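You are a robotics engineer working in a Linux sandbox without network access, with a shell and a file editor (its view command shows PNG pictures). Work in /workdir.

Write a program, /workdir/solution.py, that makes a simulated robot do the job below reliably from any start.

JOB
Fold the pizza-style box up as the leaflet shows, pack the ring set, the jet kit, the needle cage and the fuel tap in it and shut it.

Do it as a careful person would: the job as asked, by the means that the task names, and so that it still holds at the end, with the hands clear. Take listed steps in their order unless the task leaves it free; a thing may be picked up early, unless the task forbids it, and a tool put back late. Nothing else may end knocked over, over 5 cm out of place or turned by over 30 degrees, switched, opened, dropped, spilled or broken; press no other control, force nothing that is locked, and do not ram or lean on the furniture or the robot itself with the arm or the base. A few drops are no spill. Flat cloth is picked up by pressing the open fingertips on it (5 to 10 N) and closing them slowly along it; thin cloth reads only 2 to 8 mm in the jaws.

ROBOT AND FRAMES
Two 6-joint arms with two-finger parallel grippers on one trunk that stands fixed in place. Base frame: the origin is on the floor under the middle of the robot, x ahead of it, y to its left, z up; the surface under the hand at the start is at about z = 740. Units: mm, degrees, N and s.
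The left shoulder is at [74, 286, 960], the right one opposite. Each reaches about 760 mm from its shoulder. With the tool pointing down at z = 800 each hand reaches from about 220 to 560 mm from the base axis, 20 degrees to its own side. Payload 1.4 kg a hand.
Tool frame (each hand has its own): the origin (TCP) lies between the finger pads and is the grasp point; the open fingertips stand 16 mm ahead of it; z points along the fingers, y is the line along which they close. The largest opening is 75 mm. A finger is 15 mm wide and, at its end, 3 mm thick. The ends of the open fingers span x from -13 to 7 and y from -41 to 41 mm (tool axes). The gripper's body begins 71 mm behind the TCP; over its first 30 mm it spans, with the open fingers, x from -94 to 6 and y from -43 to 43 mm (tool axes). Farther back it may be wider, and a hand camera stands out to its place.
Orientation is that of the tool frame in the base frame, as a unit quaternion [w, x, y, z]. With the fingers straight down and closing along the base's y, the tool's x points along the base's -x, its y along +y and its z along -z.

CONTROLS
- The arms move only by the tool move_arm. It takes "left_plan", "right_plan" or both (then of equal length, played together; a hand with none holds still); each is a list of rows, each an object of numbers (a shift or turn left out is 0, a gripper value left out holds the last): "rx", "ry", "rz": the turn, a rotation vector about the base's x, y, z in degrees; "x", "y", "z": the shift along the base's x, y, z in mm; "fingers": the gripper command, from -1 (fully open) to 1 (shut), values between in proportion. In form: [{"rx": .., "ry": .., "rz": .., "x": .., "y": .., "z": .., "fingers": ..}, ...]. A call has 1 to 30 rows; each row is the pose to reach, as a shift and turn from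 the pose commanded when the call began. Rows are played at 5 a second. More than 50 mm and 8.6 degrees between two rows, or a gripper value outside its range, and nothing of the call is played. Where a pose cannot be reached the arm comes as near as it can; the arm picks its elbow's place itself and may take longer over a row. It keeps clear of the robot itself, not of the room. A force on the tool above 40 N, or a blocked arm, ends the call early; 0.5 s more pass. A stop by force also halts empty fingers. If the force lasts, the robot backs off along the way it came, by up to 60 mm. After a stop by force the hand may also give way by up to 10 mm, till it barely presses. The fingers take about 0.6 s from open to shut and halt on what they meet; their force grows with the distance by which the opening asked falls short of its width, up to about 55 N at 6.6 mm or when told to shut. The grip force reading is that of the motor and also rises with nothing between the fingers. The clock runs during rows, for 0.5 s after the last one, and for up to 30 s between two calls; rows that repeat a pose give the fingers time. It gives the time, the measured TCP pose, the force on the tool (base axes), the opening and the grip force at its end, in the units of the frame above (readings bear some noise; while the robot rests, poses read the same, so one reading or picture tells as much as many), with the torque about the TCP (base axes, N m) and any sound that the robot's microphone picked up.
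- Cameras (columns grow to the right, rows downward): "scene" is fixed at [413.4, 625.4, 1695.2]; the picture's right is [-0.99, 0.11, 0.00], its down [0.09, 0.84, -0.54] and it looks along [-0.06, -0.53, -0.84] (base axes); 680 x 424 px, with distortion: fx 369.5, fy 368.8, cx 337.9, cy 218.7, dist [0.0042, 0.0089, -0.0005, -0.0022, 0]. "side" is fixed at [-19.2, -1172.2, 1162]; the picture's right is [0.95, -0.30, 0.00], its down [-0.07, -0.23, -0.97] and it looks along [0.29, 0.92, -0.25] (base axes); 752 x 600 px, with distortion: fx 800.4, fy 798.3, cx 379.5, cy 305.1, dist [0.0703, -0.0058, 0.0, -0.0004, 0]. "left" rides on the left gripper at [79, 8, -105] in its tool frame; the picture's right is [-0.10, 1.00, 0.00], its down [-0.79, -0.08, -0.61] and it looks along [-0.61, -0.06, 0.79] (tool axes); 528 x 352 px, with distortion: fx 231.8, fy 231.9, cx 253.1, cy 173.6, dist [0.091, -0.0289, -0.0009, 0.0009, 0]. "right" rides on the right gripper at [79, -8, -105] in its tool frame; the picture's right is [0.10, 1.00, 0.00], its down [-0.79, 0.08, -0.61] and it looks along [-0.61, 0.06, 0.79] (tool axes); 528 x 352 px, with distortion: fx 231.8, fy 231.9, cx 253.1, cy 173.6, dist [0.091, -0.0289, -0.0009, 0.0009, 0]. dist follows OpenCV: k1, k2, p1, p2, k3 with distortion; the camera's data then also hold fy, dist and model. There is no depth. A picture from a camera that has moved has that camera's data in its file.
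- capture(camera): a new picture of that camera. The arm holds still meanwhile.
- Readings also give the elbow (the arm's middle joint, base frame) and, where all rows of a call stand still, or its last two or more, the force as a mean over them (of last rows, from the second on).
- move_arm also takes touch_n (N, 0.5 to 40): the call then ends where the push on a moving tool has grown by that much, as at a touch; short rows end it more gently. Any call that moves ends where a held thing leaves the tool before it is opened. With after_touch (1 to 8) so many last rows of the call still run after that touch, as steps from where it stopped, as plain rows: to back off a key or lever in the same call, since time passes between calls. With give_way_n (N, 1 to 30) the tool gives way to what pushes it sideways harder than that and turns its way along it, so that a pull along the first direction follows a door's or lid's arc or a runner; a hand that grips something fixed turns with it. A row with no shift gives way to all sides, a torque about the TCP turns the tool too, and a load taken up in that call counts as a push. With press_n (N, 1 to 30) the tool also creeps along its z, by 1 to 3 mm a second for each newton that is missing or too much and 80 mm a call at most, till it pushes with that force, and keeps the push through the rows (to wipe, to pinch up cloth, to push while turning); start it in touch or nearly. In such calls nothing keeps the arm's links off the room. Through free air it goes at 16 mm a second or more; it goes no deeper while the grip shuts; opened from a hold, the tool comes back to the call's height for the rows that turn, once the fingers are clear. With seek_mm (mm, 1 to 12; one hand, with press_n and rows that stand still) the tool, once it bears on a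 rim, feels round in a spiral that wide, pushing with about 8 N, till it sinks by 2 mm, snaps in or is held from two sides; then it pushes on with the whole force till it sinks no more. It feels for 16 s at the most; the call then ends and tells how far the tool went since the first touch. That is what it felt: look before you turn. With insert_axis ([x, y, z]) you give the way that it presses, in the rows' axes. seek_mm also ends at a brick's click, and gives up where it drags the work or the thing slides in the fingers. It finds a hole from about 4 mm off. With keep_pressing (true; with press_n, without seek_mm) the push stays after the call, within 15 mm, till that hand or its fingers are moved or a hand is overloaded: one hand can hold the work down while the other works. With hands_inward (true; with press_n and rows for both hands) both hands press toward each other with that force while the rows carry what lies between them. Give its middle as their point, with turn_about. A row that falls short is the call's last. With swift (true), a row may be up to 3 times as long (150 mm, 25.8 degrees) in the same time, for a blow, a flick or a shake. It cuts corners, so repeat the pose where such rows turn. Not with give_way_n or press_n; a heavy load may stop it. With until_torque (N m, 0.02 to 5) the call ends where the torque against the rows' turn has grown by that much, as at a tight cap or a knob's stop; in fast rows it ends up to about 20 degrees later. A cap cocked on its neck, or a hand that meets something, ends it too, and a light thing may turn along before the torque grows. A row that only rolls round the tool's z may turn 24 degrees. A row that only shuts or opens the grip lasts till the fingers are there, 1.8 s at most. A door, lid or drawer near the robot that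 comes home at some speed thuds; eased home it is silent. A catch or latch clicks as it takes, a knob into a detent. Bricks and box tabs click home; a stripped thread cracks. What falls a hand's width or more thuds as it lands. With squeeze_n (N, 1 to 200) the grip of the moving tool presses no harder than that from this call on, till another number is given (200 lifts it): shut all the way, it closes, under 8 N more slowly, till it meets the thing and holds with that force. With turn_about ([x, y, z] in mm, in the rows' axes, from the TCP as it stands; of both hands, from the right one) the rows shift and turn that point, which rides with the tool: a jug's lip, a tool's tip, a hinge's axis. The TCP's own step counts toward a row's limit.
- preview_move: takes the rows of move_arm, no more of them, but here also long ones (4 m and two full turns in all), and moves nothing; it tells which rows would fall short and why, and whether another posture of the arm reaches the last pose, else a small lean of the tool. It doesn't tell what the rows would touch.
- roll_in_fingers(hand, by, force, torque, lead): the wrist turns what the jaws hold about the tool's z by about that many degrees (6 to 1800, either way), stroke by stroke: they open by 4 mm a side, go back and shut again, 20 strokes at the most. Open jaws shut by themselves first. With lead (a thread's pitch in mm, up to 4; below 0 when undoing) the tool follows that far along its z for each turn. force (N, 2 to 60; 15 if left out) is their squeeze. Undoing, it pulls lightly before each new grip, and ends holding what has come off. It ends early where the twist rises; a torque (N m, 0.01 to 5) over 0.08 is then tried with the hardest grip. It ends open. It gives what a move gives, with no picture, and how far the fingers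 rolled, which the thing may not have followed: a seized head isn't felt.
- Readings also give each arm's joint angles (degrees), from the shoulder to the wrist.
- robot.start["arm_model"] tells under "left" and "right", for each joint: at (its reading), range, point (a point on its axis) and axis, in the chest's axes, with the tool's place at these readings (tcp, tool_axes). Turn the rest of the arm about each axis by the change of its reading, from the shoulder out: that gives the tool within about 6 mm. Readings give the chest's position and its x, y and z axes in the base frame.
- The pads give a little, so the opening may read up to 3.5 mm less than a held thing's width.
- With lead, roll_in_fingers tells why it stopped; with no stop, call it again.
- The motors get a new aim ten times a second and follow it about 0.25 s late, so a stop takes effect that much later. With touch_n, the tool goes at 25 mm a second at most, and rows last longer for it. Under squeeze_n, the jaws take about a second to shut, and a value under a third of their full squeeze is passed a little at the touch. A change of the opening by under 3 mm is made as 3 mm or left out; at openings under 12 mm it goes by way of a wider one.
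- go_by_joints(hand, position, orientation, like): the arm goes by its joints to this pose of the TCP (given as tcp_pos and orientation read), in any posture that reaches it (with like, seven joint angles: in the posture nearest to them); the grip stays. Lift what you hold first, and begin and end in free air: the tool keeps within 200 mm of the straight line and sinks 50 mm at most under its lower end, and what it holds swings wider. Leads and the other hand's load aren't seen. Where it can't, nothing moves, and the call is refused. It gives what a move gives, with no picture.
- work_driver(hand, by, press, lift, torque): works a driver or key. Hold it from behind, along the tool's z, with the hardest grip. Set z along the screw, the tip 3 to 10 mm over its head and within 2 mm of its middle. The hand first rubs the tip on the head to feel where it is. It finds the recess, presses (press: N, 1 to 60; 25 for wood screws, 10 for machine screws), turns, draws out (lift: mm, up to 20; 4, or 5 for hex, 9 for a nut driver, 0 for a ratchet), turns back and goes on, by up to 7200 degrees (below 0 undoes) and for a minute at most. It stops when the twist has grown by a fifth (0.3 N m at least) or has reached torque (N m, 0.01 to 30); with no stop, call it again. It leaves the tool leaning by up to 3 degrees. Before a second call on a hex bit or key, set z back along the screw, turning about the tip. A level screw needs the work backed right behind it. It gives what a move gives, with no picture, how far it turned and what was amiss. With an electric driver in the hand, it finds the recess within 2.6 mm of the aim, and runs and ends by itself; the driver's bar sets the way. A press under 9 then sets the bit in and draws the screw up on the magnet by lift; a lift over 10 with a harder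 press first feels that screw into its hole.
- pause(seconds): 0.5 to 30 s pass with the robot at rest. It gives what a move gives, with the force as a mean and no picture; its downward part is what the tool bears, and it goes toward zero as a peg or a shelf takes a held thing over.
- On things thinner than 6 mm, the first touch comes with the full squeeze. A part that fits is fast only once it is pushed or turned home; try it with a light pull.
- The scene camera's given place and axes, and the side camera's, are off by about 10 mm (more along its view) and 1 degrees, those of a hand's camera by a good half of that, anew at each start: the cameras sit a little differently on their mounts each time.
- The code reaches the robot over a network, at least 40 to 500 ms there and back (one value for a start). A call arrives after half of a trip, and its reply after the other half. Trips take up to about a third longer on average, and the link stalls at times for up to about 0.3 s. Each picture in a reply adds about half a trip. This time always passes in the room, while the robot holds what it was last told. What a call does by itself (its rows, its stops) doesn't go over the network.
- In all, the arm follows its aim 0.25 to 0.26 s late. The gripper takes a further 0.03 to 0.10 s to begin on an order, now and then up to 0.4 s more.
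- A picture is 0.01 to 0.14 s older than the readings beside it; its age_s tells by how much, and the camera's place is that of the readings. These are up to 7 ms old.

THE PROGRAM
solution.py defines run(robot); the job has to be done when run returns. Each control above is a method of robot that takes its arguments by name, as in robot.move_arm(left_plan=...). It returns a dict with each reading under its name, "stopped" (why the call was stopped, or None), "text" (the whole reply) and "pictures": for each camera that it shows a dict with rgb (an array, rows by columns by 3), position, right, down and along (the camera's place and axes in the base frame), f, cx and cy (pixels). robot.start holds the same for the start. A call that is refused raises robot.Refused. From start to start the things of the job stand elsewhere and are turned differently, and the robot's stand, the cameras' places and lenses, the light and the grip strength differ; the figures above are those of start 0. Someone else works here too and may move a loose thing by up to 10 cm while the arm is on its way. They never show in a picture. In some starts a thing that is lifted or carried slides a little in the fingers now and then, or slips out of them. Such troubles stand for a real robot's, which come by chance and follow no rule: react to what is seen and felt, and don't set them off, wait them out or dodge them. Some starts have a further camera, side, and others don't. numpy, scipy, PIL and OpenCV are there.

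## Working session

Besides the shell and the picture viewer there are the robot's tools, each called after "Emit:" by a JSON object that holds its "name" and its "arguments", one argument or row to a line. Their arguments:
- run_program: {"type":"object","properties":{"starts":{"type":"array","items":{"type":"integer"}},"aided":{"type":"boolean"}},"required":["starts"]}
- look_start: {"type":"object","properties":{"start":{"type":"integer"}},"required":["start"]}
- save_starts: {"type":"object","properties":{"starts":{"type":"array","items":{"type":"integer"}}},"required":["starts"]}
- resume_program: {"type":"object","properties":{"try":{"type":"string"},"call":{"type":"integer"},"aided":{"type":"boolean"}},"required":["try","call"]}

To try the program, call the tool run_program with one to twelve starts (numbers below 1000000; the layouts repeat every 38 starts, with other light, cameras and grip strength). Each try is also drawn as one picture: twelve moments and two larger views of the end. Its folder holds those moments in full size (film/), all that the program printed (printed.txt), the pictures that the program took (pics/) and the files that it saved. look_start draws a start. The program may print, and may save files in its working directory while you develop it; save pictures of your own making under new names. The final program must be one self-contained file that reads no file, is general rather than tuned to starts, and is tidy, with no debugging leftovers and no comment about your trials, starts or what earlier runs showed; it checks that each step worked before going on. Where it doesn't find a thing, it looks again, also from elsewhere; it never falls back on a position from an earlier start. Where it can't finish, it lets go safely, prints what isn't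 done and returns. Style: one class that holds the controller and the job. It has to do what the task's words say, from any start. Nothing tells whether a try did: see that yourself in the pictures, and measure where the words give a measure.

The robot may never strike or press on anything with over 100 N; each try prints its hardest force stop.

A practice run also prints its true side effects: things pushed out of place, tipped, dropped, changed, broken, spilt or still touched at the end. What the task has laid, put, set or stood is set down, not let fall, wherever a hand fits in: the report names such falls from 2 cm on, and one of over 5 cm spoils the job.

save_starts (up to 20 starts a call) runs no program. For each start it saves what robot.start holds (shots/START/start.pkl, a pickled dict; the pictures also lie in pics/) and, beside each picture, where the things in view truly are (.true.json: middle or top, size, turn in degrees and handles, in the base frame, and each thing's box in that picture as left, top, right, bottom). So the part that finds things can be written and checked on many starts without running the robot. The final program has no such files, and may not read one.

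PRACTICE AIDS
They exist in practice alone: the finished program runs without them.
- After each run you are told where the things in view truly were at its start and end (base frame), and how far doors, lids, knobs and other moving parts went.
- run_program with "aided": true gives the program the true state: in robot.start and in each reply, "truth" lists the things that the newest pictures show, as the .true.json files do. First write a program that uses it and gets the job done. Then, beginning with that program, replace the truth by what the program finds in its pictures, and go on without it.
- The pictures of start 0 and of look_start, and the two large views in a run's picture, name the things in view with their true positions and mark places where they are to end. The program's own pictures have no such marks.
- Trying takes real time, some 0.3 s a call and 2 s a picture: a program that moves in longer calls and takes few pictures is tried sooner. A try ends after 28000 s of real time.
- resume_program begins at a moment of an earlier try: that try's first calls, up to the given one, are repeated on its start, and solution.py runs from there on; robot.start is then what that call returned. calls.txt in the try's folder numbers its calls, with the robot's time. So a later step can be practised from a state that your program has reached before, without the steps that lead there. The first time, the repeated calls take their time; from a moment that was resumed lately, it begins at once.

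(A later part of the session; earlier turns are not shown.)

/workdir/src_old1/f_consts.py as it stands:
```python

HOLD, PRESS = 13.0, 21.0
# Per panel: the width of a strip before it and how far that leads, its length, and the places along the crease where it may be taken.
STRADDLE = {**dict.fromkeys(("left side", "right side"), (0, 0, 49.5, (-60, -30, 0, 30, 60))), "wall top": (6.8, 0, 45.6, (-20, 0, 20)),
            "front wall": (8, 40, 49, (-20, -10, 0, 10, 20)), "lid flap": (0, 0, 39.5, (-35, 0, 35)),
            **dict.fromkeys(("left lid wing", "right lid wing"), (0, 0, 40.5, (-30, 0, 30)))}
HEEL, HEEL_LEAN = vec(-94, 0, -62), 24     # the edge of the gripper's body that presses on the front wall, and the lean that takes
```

View /workdir/v/m.png

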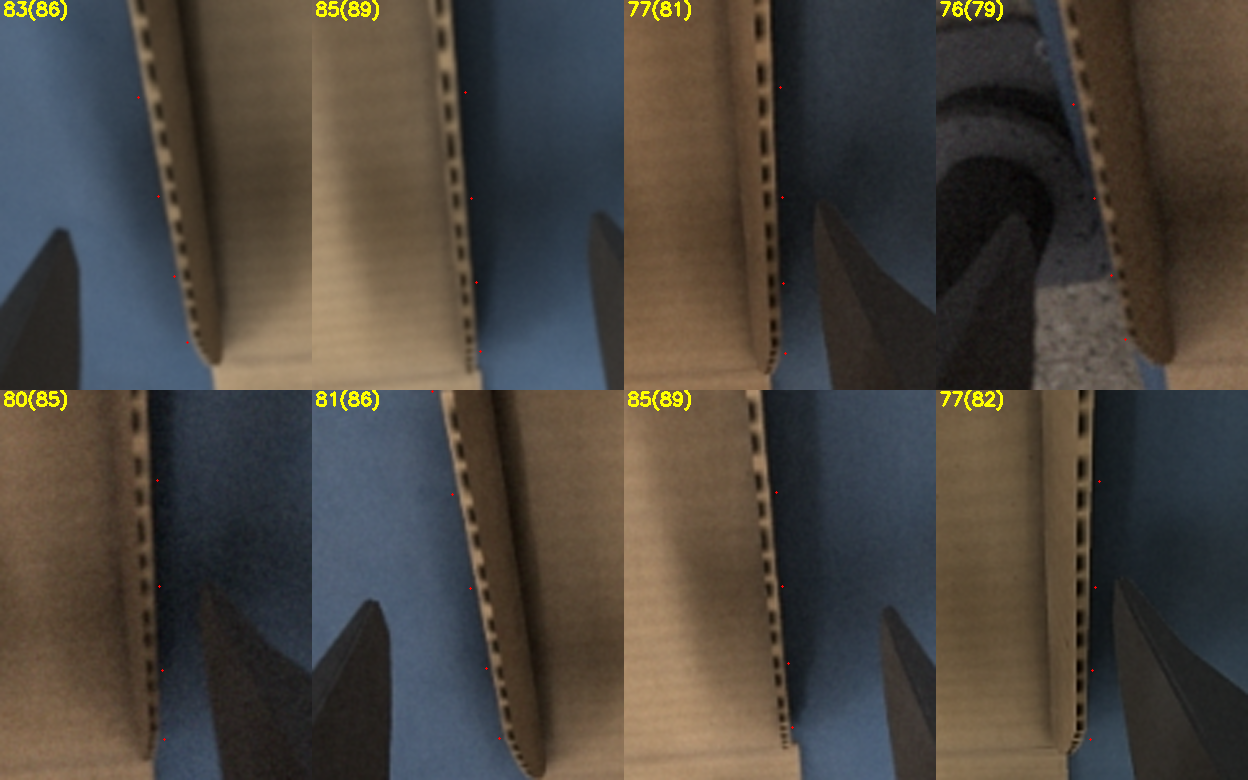

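```bash
cd /workdir && ls && wc -l src/*.py dev.py sim.py
```

```text
__pycache__
build.sh
core.py
dev.py
ed.py
geo0.py
lg.sh
lib.py
mont.py
pics
rect0.py
rect1.py
runs
shots
show.sh
sim.py
sol.py
solution.py
src
src_old1
start0
t_body.py
t_body2.py
t_body3.py
t_d5.py
t_edge.py
t_edge2.py
t_edge3.py
t_ekf.py
t_env.py
t_fing.py
t_fing2.py
t_fit.py
t_give.py
t_heel.py
t_id.py
t_id2.py
t_id3.py
t_id4.py
t_id5.py
t_it.py
t_map.py
t_map2.py
t_p3.py
t_part.py
t_part2.py
t_part3.py
t_pick.py
t_pick2.py
t_pose.py
t_prev.py
t_prev2.py
t_reach.py
t_srv.py
t_str.py
t_tab.py
t_worst.py
v
vis.py
   225 src/a_model.py
   220 src/b_vision.py
   279 src/c_control.py
   222 src/d_look.py
   317 src/e_fold.py
    17 src/f_consts.py
   103 src/g_front.py
    96 src/h_lid.py
   159 src/i_parts.py
    44 src/j_job.py
    86 dev.py
    48 sim.py
  1816 total
```

```bash
cd /workdir && cat src/a_model.py src/f_consts.py src/d_look.py
```

```text
"""Folds a pizza-style box from its flat blank, packs four small parts in it and shuts it.

Lengths are in mm, angles in degrees, forces in N. The box frame has its origin on the table under
the middle of the box's floor, X to the box's right, Y toward its lid and Z up.
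"""
import re
from functools import partial
from itertools import product

import cv2
import numpy as np
from scipy.spatial.distance import cdist
from scipy.spatial.transform import Rotation


def vec(*values):
    return np.array(values, float)


def unit(v):
    return v / np.linalg.norm(v, axis=-1, keepdims=True)


def sin(a):
    return np.sin(np.radians(a))


def cos(a):
    return np.cos(np.radians(a))


def atan(y, x):
    return np.degrees(np.arctan2(y, x))


def rx(a):
    return np.array([[1, 0, 0], [0, cos(a), -sin(a)], [0, sin(a), cos(a)]])


def ry(a):
    return np.array([[cos(a), 0, sin(a)], [0, 1, 0], [-sin(a), 0, cos(a)]])


def rz(a):
    return np.array([[cos(a), -sin(a), 0], [sin(a), cos(a), 0], [0, 0, 1]])


def turn(v):
    """The matrix of a rotation vector."""
    return Rotation.from_rotvec(v, degrees=True).as_matrix()


def turn_of(R):
    return Rotation.from_matrix(R).as_rotvec(degrees=True)


# ---------------------------------------------------------------- the robot

TABLE = 740.0
UP = vec(0, 0, 1)
DOWN = np.diag([-1.0, 1.0, -1.0])
HANDS = ("left", "right")
SIDE = {"left": 1, "right": -1}
OTHER = {"left": "right", "right": "left"}
UPPER_ARM, FOREARM, FOREARM_BEND, WRIST, TOOL = 264.0, 252.3, 13.77, 73.7, vec(44.4, 0, 166.6)
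LIMITS = np.array([[-148, 173], [-88, 118], [2, 175], [-88, 88], [2, 178], [-118, 118]], float)
FRICTION = vec(0.38, 0.45, 0.85, 0.9, 0.77, 0.76)   # how far each joint trails its command, unloaded
SAG = vec(0, -0.12, -0.18, -0.12, 0, 0)
SLACK = vec(0.165, 0.08, 0, 0, 0, 0)                # how far each link trails its joint's reading
STIFFNESS = vec(62, 62, 62, 10, 10, 6)              # N m / rad
BODY = np.array([[(-75, -420, 780), (160, 420, 853)], [(-20, 240, 853), (140, 360, 1000)], [(-20, -360, 853), (140, -240, 1000)]], float)
OPEN, TIP = 75.0, 16.3

# A finger in slices: tool z, least tool x, thickness. Its face at tool x = 6 is flat.
FINGER = np.array([(16.3, -4.6, 3), (10, -11, 4), (-4, -22, 6), (-20, -34, 11.5), (-40, -58, 20), (-62, -94, 24)])
HOUSING = np.array([[(-94, -45, -101), (6, 45, -71)], [(62, -30, -135), (102, 30, -95)], [(-76, -32, -175), (-12, 32, -101)],
                    [(6, -15, -135), (62, 15, -105)]], float)
BALLS = np.array([(0, 0, 0, 12), (-15, 30, -45, 30), (-15, -30, -45, 30), (-62, 0, -80, 48), (-20, 0, -85, 45),
                  (85, 0, -112, 30), (35, 0, -125, 20), (-44, 0, -130, 38), (-44, 0, -167, 42)], float)


def forward(hand, q):
    """The tool's place and axes, and each joint's place and axis."""
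    s = SIDE[hand]
    foot, R = vec(60, 300 * s, 960), rz(-s * q[0])
    shoulder, level = foot + 20 * R[:, 0], R[:, 1]
    elbow = shoulder + UPPER_ARM * (R @ ry(q[1]))[:, 2]
    wrist = elbow + FOREARM * (R @ ry(q[1] + q[2] - FOREARM_BEND))[:, 2]
    R = R @ ry(q[1] + q[2] + q[3])
    knuckle, across = wrist + WRIST * R[:, 2], -s * R[:, 0]
    R = R @ rx(s * (90 - q[4])) @ rz(-s * q[5])
    return (knuckle + R @ TOOL, R, np.array([foot, shoulder, elbow, wrist, knuckle, knuckle]),
            np.array([-s * UP, level, level, level, across, -s * R[:, 2]]))


def inverse(hand, p, R):
    """The joint angles for a tool pose, and the room that they leave to the joints' ends."""
    s = SIDE[hand]
    d = p - R @ TOOL - vec(60, 300 * s, 960)
    yaw = atan(d[1], d[0])
    M = rz(-yaw) @ R
    swing, pitch = -atan(M[1, 2], np.hypot(M[0, 2], M[2, 2])), atan(M[0, 2], M[2, 2]) % 360
    M = (ry(pitch) @ rx(swing)).T @ M
    a, b = np.hypot(d[0], d[1]) - 20 - WRIST * sin(pitch), d[2] - WRIST * cos(pitch)
    bend = np.degrees(np.arccos(np.clip((a * a + b * b - UPPER_ARM ** 2 - FOREARM ** 2) / (2 * UPPER_ARM * FOREARM), -1, 1)))
    q2, q3 = atan(a, b) - atan(FOREARM * sin(bend), UPPER_ARM + FOREARM * cos(bend)), bend + FOREARM_BEND
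    q = vec(-s * yaw, q2, q3, pitch - q2 - q3, 90 - s * swing, -s * atan(M[1, 0], M[0, 0]))
    stretch = (bend - 20) / 2 - max(0, np.hypot(a, b) - UPPER_ARM - FOREARM)
    return q, min((q - LIMITS[:, 0]).min(), (LIMITS[:, 1] - q).min(), stretch)


def hand_points(width):
    """Points on the hand's surface in the tool frame; the first eight are the fingertips' corners."""
    pts = [(x, s * (width / 2 + t), z) for z, least, thick in FINGER for s in (-1, 1)
           for x, t in ((6, 0), (6, thick), (least, 0), (least, min(thick, 8)))]
    return np.array(pts + [corner for block in HOUSING for corner in product(*block.T)])


def fingertip(R, way, width=0.0, finger=0, deep=False):
    """The corner of the fingertips (of finger -1 or 1; if deep, of their last 20 mm) that lies farthest along a way."""
    corners = hand_points(width)[{-1: slice(0, 4), 0: slice(0, 24 if deep else 8), 1: slice(4, 8)}[finger]]
    reach = corners @ R.T @ way
    weight = np.exp(2 * (reach - reach.max()))
    return weight @ corners / weight.sum()


def balls(hand, q):
    """Centres and radii of balls that cover the hand and the forearm."""
    p, R, joints, _ = forward(hand, q)
    return np.vstack([BALLS[:, :3] @ R.T + p, np.linspace(joints[3], joints[2], 6)]), np.r_[BALLS[:, 3], [40] * 6]


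def gap_between(a, b):
    return (np.linalg.norm(a[0][:, None] - b[0], axis=2) - a[1][:, None] - b[1]).min()


def box_distance(points, low, high):
    """Signed distance of points from an upright block."""
    d = np.maximum(low - points, points - high)
    return np.linalg.norm(np.maximum(d, 0), axis=-1) + np.minimum(d.max(-1), 0)


def body_gap(hand, q, width):
    """The room between a hand and the robot's trunk and shoulders."""
    (p, R, _, _), (centres, radii) = forward(hand, q), balls(hand, q)
    points, sizes = np.vstack([hand_points(width)[:48] @ R.T + p, centres]), np.r_[[14] * 48, radii - 2]
    return (box_distance(points[:, None], BODY[:, 0], BODY[:, 1]).min(1) - sizes).min()


def hand_distance(points, width):
    """About how far points in the tool frame lie from the hand's surface."""
    x, y, z = points[:, 0], abs(points[:, 1]) - width / 2, points[:, 2]
    least, thick = (np.interp(-z, -FINGER[:, 0], FINGER[:, i]) for i in (1, 2))
    thick = thick - np.maximum(thick - 8, 0) * np.clip((6 - x) / (6 - least), 0, 1)
    fingers = np.max([x - 6, (least - x) * 0.7, -y, y - thick, z - TIP, -71 - z], 0)
    return np.minimum(fingers, box_distance(points[:, None], HOUSING[:, 0], HOUSING[:, 1]).min(1))


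# ---------------------------------------------------------------- the blank

def mirrored(outline):
    return [(-x, y) for x, y in outline[::-1]]


def symmetric(half):
    return half + mirrored(half)


CARD = 3.0
WALL = [(86.5, -88.3), (136, -88.3), (136, 88.3), (86.5, 88.3)]
FRONT_EAR = [(89.3, -88.3), (89.3, -146.7), (123, -146.7), (133.5, -128), (133.5, -88.3)]
BACK_EAR = [(89.3, 88.3), (133.5, 88.3), (133.5, 124), (123, 143), (89.3, 143)]
WING = [(82, 144), (91, 146.7), (100, 153), (110, 166), (122.5, 188), (122.5, 288.5), (82, 305)]
SLOT = [(29, -86.8), (66, -86.8), (66, -82.6), (29, -82.6)]
SLOTS = SLOT, mirrored(SLOT)
# name: the panel that it hangs on, the middle and the axis of its crease, its outline when flat
PANELS = {
    "floor": (None, (0, 0), (1, 0), symmetric([(86.5, -91.6), (86.5, 91.6)])),
    "left side": ("floor", (-86.5, 0), (0, 1), mirrored(WALL)),
    "right side": ("floor", (86.5, 0), (0, -1), WALL),
    "left front ear": ("left side", (-111.4, -88.3), (-1, 0), mirrored(FRONT_EAR)),
    "right front ear": ("right side", (111.4, -88.3), (-1, 0), FRONT_EAR),
    "left back ear": ("left side", (-111.4, 88.3), (1, 0), mirrored(BACK_EAR)),
    "right back ear": ("right side", (111.4, 88.3), (1, 0), BACK_EAR),
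    "front wall": ("floor", (0, -91.6), (-1, 0), symmetric([(88, -140.6), (88, -91.6)])),
    "wall top": ("front wall", (0, -140.6), (-1, 0), symmetric([(84, -147.4), (84, -140.6)])),
    "inner wall": ("wall top", (0, -147.4), (-1, 0),
                   symmetric([(30.5, -193), (32, -195.8), (63, -195.8), (64.5, -193), (81, -193), (84, -147.4)])),
    "back wall": ("floor", (0, 91.6), (1, 0), symmetric([(88, 91.6), (88, 140.5)])),
    "lid": ("back wall", (0, 140.5), (1, 0), symmetric([(82, 140.5), (82, 313)])),
    "left lid wing": ("lid", (-82, 238), (0, 1), mirrored(WING)),
    "right lid wing": ("lid", (82, 238), (0, -1), WING),
    "lid flap": ("lid", (0, 313), (1, 0), symmetric([(78, 313), (66, 352.5)])),
}
NAMES = list(PANELS)
CREASES = NAMES[1:]
OUTLINES = [np.array(panel[3], float) for panel in PANELS.values()]
LOW = np.array([(*outline.min(0), 0) for outline in OUTLINES])
HIGH = np.array([(*outline.max(0), CARD) for outline in OUTLINES])


def frames(angles):
    """Each panel's axes and shift in the box frame, for these angles of the creases."""
    axes, shifts = [np.eye(3)], [np.zeros(3)]
    for name, R in zip(CREASES, turn([vec(*PANELS[name][2], 0) * angles.get(name, 0) for name in CREASES])):
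        c, i = vec(*PANELS[name][1], CARD / 2), NAMES.index(PANELS[name][0])
        axes.append(axes[i] @ R)
        shifts.append(shifts[i] + axes[i] @ (c - R @ c))
    return np.array(axes), np.array(shifts)


def crease(name, angles):
    """A crease's middle, its axis, the way that its panel lies when flat and the way that it rises."""
    parent, middle, axis, _ = PANELS[name]
    R, shift = (part[NAMES.index(parent)] for part in frames(angles))
    along, up = R @ vec(*axis, 0), R[:, 2]
    return R @ vec(*middle, CARD / 2) + shift, along, np.cross(up, along), up


def lineage(name):
    return [name] + lineage(PANELS[name][0]) if name in CREASES else []


CARRIED_BY = np.array([[c in lineage(name) for c in CREASES] for name in NAMES])


HOLD, PRESS = 13.0, 21.0
# Per panel: the width of a strip before it, its length, and the places along the crease where it may be taken.
STRADDLE = {**dict.fromkeys(("left side", "right side"), (0, 49.5, (-60, -30, 0, 30, 60))), "wall top": (6.8, 45.6, (-20, 0, 20)),
            "lid flap": (0, 39.5, (-35, 0, 35)), **dict.fromkeys(("left lid wing", "right lid wing"), (0, 40.5, (-30, 0, 30)))}
HEEL, HEEL_LEAN = vec(-94, 0, -62), 24     # the edge of the gripper's body that presses on the front wall, and the lean that takes

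SURE = 0.68                                 # the fit from which a part counts as found
# Where the left and the right hand look at the table from: place and roll.
STANCES = (((250, 210, 1000, 0), (250, -260, 1000, 0)), ((400, 120, 950, -30), (420, -230, 930, 20)), ((330, 330, 960, 20), (330, -380, 940, -15)))
# Ways to lift a flat panel: the inner fingertip's distance from the crease, the tool's tilt, its push inward, and where the load lies.
STYLES = ((14, -3, 4, (0.18, 0.3)), (52, -2.4, 0, (0.18, 0.3)), (52, -2.4, 4, (0.2, 0.3, 0.4)))
PAD = vec(-3, 0, 7)                         # the middle of what the fingers hold a part with
# Where the box is best worked on, near to and far from the robot.
STATIONS = {"front": ((365, -55, 10), (445, -145, -6)), "back": ((380, 85, -6), (445, 140, 1)), "lid": ((380, 10, -8), (445, 0, -8))}
SIDES = ("left side", "right side")
FRONT = ("front wall", "wall top", "inner wall", "left front ear", "right front ear")
    # ------------------------------------------------------------ looking

    def capture(self, camera):
        return self.robot.capture(camera=camera)["pictures"][camera]

    def camera(self, hand):
        """A hand camera's true axes and place, and the axis and the pivot (none for a shift) of each of its errors."""
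        p, R, places, axes = self.arm(hand)
        return R @ self.mount[hand][0], p + R @ self.mount[hand][1], [*zip(axes, places), *((a, None) for a in np.eye(3))]

    def panels(self):
        """The panels' axes and shifts in the base frame."""
        (origin, axes), (Rs, shifts) = self.box(), frames(self.angles())
        return axes @ Rs, origin + shifts @ axes.T

    def hidden(self, name, pic):
        """Where the hands and the arms stand in a picture."""
        R, c, _ = self.camera(name)
        mask = own_hand_mask(pic, self.mount[name], self.width(name))
        for hand in (h for h in HANDS if h != name):
            p, tool, places, _ = self.arm(hand)
            points = hand_points(self.width(hand)) @ tool.T + p
            cube = np.array(list(product((-45, 45), repeat=3)))
            for lump in (points[:48], points[48:], *(np.vstack([a + cube, b + cube]) for a, b in zip(places[1:4], places[2:5]))):
                lump = lump[((lump - c) @ R)[:, 2] > 15]
                if len(lump) > 2:
                    cv2.fillConvexPoly(mask, cv2.convexHull(project(pic, lump, R, c).clip(-3000, 3000).astype(np.int32)), 1)
        return cv2.dilate(mask, np.ones((3, 3), np.uint8)).astype(np.float32)

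    def match_edges(self, hand, pic, layers, span):
        """Seeks each edge that should show within span pixels of its place: the outline by its colour, cuts and creases as dark lines."""
        (R, c, _), (axes, shifts), (warmth, light, mask) = self.camera(hand), self.panels(), layers
        Rs, ts = axes[EDGE_PANEL], shifts[EDGE_PANEL]
        from_above = ((c - ts) * Rs[:, :, 2]).sum(1) > CARD / 2
        local = np.c_[EDGE_AT, CARD * from_above]
        points = np.einsum("nij,nj->ni", Rs, local) + ts
        u, depth = project(pic, points, R, c), (points - c) @ R
        due = (depth[:, 2] > 20) & (np.hypot(depth[:, 0], depth[:, 1]) < 1.5 * depth[:, 2]) & within(u, (3, vec(*mask.shape[::-1]) - 4))
        due = np.flatnonzero(due & (sample(mask, u[:, None])[:, 0] < 0.5))
        Rs, from_above, local, points, u, panel, kind = (a[due] for a in (Rs, from_above, local, points, u, EDGE_PANEL, EDGE_KIND))
        way = np.einsum("nij,nj->ni", Rs[:, :, :2], EDGE_WAY[due])
        outward, inward = np.cross(way, Rs[:, :, 2]), Rs[:, :, 2] * (CARD / 2 - local[:, 2:])
        along = project(pic, points + way, R, c) - u + 1e-9
        normal = unit(along)[:, ::-1] * (-1, 1)
        scale, thick = (((project(pic, points + step, R, c) - u) * normal).sum(1) for step in (outward, inward))
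        normal, thick, scale = normal * np.sign(scale)[:, None], thick * np.sign(scale), abs(scale)
        cut_shows = ((c - points) * outward).sum(1) > 0
        hits, shares = cast(axes, shifts, c, np.vstack([points + outward * (cut_shows - 0.5)[:, None],
                                                        points + outward * np.maximum(2.5, 2 / np.maximum(scale, 0.1))[:, None]]))
        alone, bent = hits[len(u):] < 0, np.r_[0, self.state[24:]][panel]
        stripe = (kind == CUT) & cut_shows & (abs(thick) > 0.9) & (~alone | (scale < 0.2)) & (points[:, 2] > TABLE + 8)
        rim = (kind != GROOVE) & alone & (scale >= 0.2)
        groove = (kind == GROOVE) & from_above & (bent < 50) & (scale > 0.3) & (span <= 8)
        u, local[stripe, 2] = u + normal * (thick * stripe)[:, None], CARD / 2
        at, values = np.arange(-span - 1, span + 1.1, 0.5), np.zeros((len(u), 4 * span + 1))
        if not len(u):
            return panel, local, u, normal, scale, 0
        pixels = u[:, None] + normal[:, None] * at[:, None]
        profile = sum(sample(warmth, pixels + along[:, None] * s) for s in (-2, 0, 2)) / 3
        values[rim] = (profile[:, :-4] - profile[:, 4:])[rim] / 12
        for these, aside, least in ((stripe, abs(thick) + 1.5, 0.12), (groove, np.maximum(3 * scale, 2), 0.02)):
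            for s in np.linspace(-4, 4, 5) if these.any() else ():
                line, step = pixels[these, 2:-2] + along[these, None] * s, (normal * aside[:, None])[these, None]
                middle = (2 * sample(light, line) + sample(light, line + step / 3) + sample(light, line - step / 3)) / 4
                sides = sample(light, line + step), sample(light, line - step)
                values[these] += np.clip((np.minimum(*sides) + np.mean(sides, 0)) / 2 - middle, -least, 8 * least) / least / 5
        offset, height = peaks(values * (sample(mask, pixels[:, 2:-2]) < 0.5), at[2:-2], span)
        trust = np.where(groove, 0.3, 1) * (rim | stripe | groove) * (shares[:len(u)] > 0.985) * np.minimum(np.linalg.norm(along, axis=1) + 0.2, 1)
        keep = (trust > 0) & (height > 1)
        ground = c + (points - c) * ((TABLE - c[2]) / np.minimum(points[:, 2:] - c[2], -1))
        trust[rim & ~keep & (ground[:, :2] < self.table).any(1)] = 0
        return panel[keep], local[keep], (u + normal * offset[:, None])[keep], normal[keep], trust[keep], trust.sum()

    def layers(self, hand, pic):
        rgb = cv2.GaussianBlur(pic["rgb"].astype(np.float32), (0, 0), 0.7)
        return 1.3 * rgb[..., 0] - rgb[..., 2], np.log(rgb[..., 0] + rgb[..., 1] + 10), self.hidden(hand, pic)

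    def fit(self, hand, pic, layers, spans=(18, 11, 7, 4, 3)):
        """Fits the box's model to a picture, which corrects the box's pose, its angles and the camera's errors.

        Gives how many edge points fit and how many should show."""
        before, prior = self.state.copy(), np.linalg.inv(self.cov)
        for span in spans:
            panel, local, found, normal, trust, due = self.match_edges(hand, pic, layers, span)
            for _ in range(2):
                (R, c, errors), (axes, shifts), (origin, box) = self.camera(hand), self.panels(), self.box()
                points = np.einsum("nij,nj->ni", axes[panel], local) + shifts[panel]
                u = project(pic, points, R, c)
                miss = ((u - found) * normal).sum(1)
                slope = np.stack([((project(pic, points + e / 10, R, c) - u) * normal).sum(1) * 10 for e in np.eye(3)], 1)
                moment = np.radians(np.cross(points, slope))

                def effect(axis, pivot):
                    return slope @ axis if pivot is None else moment @ axis - np.radians(slope @ np.cross(axis, pivot))

                J = np.zeros((len(miss), len(before)))
                J[:, ERRORS[hand]] = -np.array([effect(*error) for error in errors]).T
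                J[:, BOX] = np.c_[slope, np.array([effect(axis, origin) for axis in (box[:, 0], box[:, 1], UP)]).T]
                for i, (_, middle, axis, _) in enumerate(list(PANELS.values())[1:]):
                    J[:, 24 + i] = CARRIED_BY[panel, i] * effect(axes[i + 1] @ (*axis, 0), axes[i + 1] @ (*middle, CARD / 2) + shifts[i + 1])
                weight = trust / (1 + (miss * 5 / span) ** 2) / max(1.2, span / 3) ** 2
                information = J.T @ (J * weight[:, None]) + prior
                self.state = self.state - np.linalg.solve(information, J.T @ (weight * miss) + prior @ (self.state - before))
        self.cov = np.linalg.inv((information + information.T) / 2)
        return trust @ np.exp(-(miss / 2) ** 2), due

    def locate(self, hand, pic, guesses=()):
        """Fits a picture, also from other guesses at some angles and at the box's place; gives the share of the edges that fit."""
        layers, cov = self.layers(hand, pic), self.cov

        def attempt(start, cost):
            self.state, self.cov = start, cov + np.diag(np.isin(np.arange(len(start)), PLACE) * cost * 2.0)
            good, due = self.fit(hand, pic, layers)
            strain = (self.state - start) @ np.linalg.solve(cov + np.eye(len(start)) * 0.01, self.state - start)
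            return good - 0.4 * due - cost - min(strain / 4, 15), (start, self.state, self.cov, good / (due + 5))

        def guessed(start, guess):
            start = start.copy()
            start[[ANGLE[name] for name in guess]] = list(guess.values())
            return start

        first = self.state
        tries = [attempt(first, 0)] + [attempt(guessed(first, guess), 2) for guess in guesses]
        for radius in (16, 32):
            start, _, _, share = self.choose(tries, "see the box")
            if share > 0.66:
                break
            ring = [np.r_[first[:2] + radius * vec(cos(a), sin(a)), start[2:]] for a in np.linspace(0, 360, radius // 3 + 1, endpoint=False)]
            tries += [attempt(moved, 4) for moved in ring]
            if self.choose(tries, "see the box")[0] is not start:
                tries += [attempt(guessed(self.choose(tries, "see the box")[0], guess), 5) for guess in guesses]
        _, self.state, self.cov, share = self.choose(tries, "see the box")
        return share

    def look(self, hand, guesses=()):
        return self.locate(hand, self.capture(hand), guesses)

    def approach(self, hand, p, R, width, later=()):
        """Brings a hand to a pose and looks; False if the box turns out to lie elsewhere."""
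        self.travel(hand, self.nearest(hand, p, R), width, later=later)
        self.look(hand)
        return np.linalg.norm(self.pose(hand)[0] - p) < 30

    def view(self, hand, pic):
        """A picture's hues less those of the table, where the hands hide it, and its camera."""
        tones, hidden = hues(cv2.GaussianBlur(pic["rgb"], (0, 0), 0.7)), self.hidden(hand, pic)
        table = (tones[..., 0] < -0.15) & (tones[..., 2] > 4) & (hidden < 0.5)
        if table.sum() > 15000 or hand not in self.blue:
            self.blue[hand] = np.median(tones[table], 0)
        return pic, tones - self.blue[hand], hidden, *self.camera(hand)[:2]

    def find_box(self, views, turns):
        """Seeks the box's outline all over the table, at these turns from its last one."""
        step, start, best = 5, self.state[PLACE], (400, None)
        places = grid((-300, -900), (1100, 900), step)
        field = sum(shown * (2.0 * within(tones, BROWN) - 1) for tones, shown in (top_view(view, places, TABLE) for view in views))
        for swing in turns:
            self.state[5] = start[2] + swing
            mask, corner = shadow(self.outlines(), views[0][-1], TABLE, step)
            _, score, _, (column, row) = cv2.minMaxLoc(overlap(field, mask))
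            if score > best[0]:
                best = score, start + (*(places[row, column] - corner), swing)
        self.state[PLACE] = start if best[1] is None else best[1]
        self.cov[PLACE], self.cov[:, PLACE] = 0, 0
        self.doubt(PLACE, (30, 30, 6))
        return best[1] is not None

    def spread(self, stance):
        """Brings both hands, open, to poses high over the table."""
        paths = {}
        for hand, (*place, roll) in zip(HANDS, stance):
            q = inverse(hand, vec(*place), rz(roll) @ DOWN)[0]
            paths[hand] = list(np.linspace(self.aim[hand], q, 2 + int(abs(q - self.aim[hand]).max() / 7))[1:])
        self.play(paths, dict.fromkeys(HANDS, OPEN), dict.fromkeys(HANDS, np.zeros(6)), rest=2, free=True)

    def survey(self):
        """Finds the cameras' mounts, the blank, the table's edges, the leaflet and the parts."""
        views, found, fits = [], False, dict.fromkeys(HANDS, 0.5)
        for stance in STANCES:
            self.spread(stance)
            pics = {hand: self.capture(hand) for hand in HANDS}
            for hand in (h for h in HANDS if fits[h] < 0.75):
                mount, fit = camera_mount(pics[hand], hand, self.width(hand))
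                if fit > fits[hand]:
                    self.mount[hand], fits[hand] = mount, fit
            found = found or self.find_box([self.view(hand, pics[hand]) for hand in HANDS], range(-80, 81, 4))
            for hand in HANDS:
                if found:
                    self.fit(hand, pics[hand], self.layers(hand, pics[hand]), (28, 20, 12, 7, 4, 3))
                views.append(self.view(hand, pics[hand]))
            if found and len(views) > 2:
                self.map_table(views)
                sightings = {name: max((find_part(view, name, self.table) for view in views), key=lambda s: s[1]) for name in PARTS}
                self.parts = {name: place for name, (place, score) in sightings.items() if score > 0.45}
                if min(score for _, score in sightings.values()) > SURE:
                    break
        if not found:
            raise Unfinished("find the blank")
        self.map_table(views)

    def outlines(self):
        """The panels' outlines in the base frame."""
        return [np.insert(outline, 2, 0, 1) @ R.T + shift for outline, R, shift in zip(OUTLINES, *self.panels())]

    def map_table(self, views):
        places = grid((100, -700), (900, 700), 5)
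        seen, free, blank = np.zeros((3, *places.shape[:2]), np.uint8)
        for view in views:
            tones, shown = top_view(view, places, TABLE)
            seen |= shown
            free |= shown & within(tones, BLUE)
        for outline in self.outlines() + [footprint(name, place, 12) for name, place in self.parts.items()]:
            cv2.fillPoly(blank, [((outline[:, :2] - places[0, 0]) / 5).round().astype(np.int32)[:, ::-1]], 1)
        blank = cv2.dilate(blank, np.ones((3, 3), np.uint8))
        top = cv2.morphologyEx(free, cv2.MORPH_OPEN, np.ones((9, 9), np.uint8))
        near = np.argmax(top.sum(1) > 30)
        self.table = places[near, np.argmax(top[near:near + 70].sum(0) > 15)]
        other = seen & (1 - (free | blank))
        other &= cv2.dilate(cv2.morphologyEx(other, cv2.MORPH_OPEN, np.ones((13, 19), np.uint8)), np.ones((7, 9), np.uint8))
        other[:near + 45] = 0
        foot = [places[np.argmax(column), j] for j, column in enumerate(other.T) if j % 4 == 0 and column.any()]
        self.leaflet = np.array([(x + 0.45 * h, y, TABLE + h) for x, y in foot if y > self.table[1] for h in range(0, 271, 30)]).reshape(-1, 3)
```

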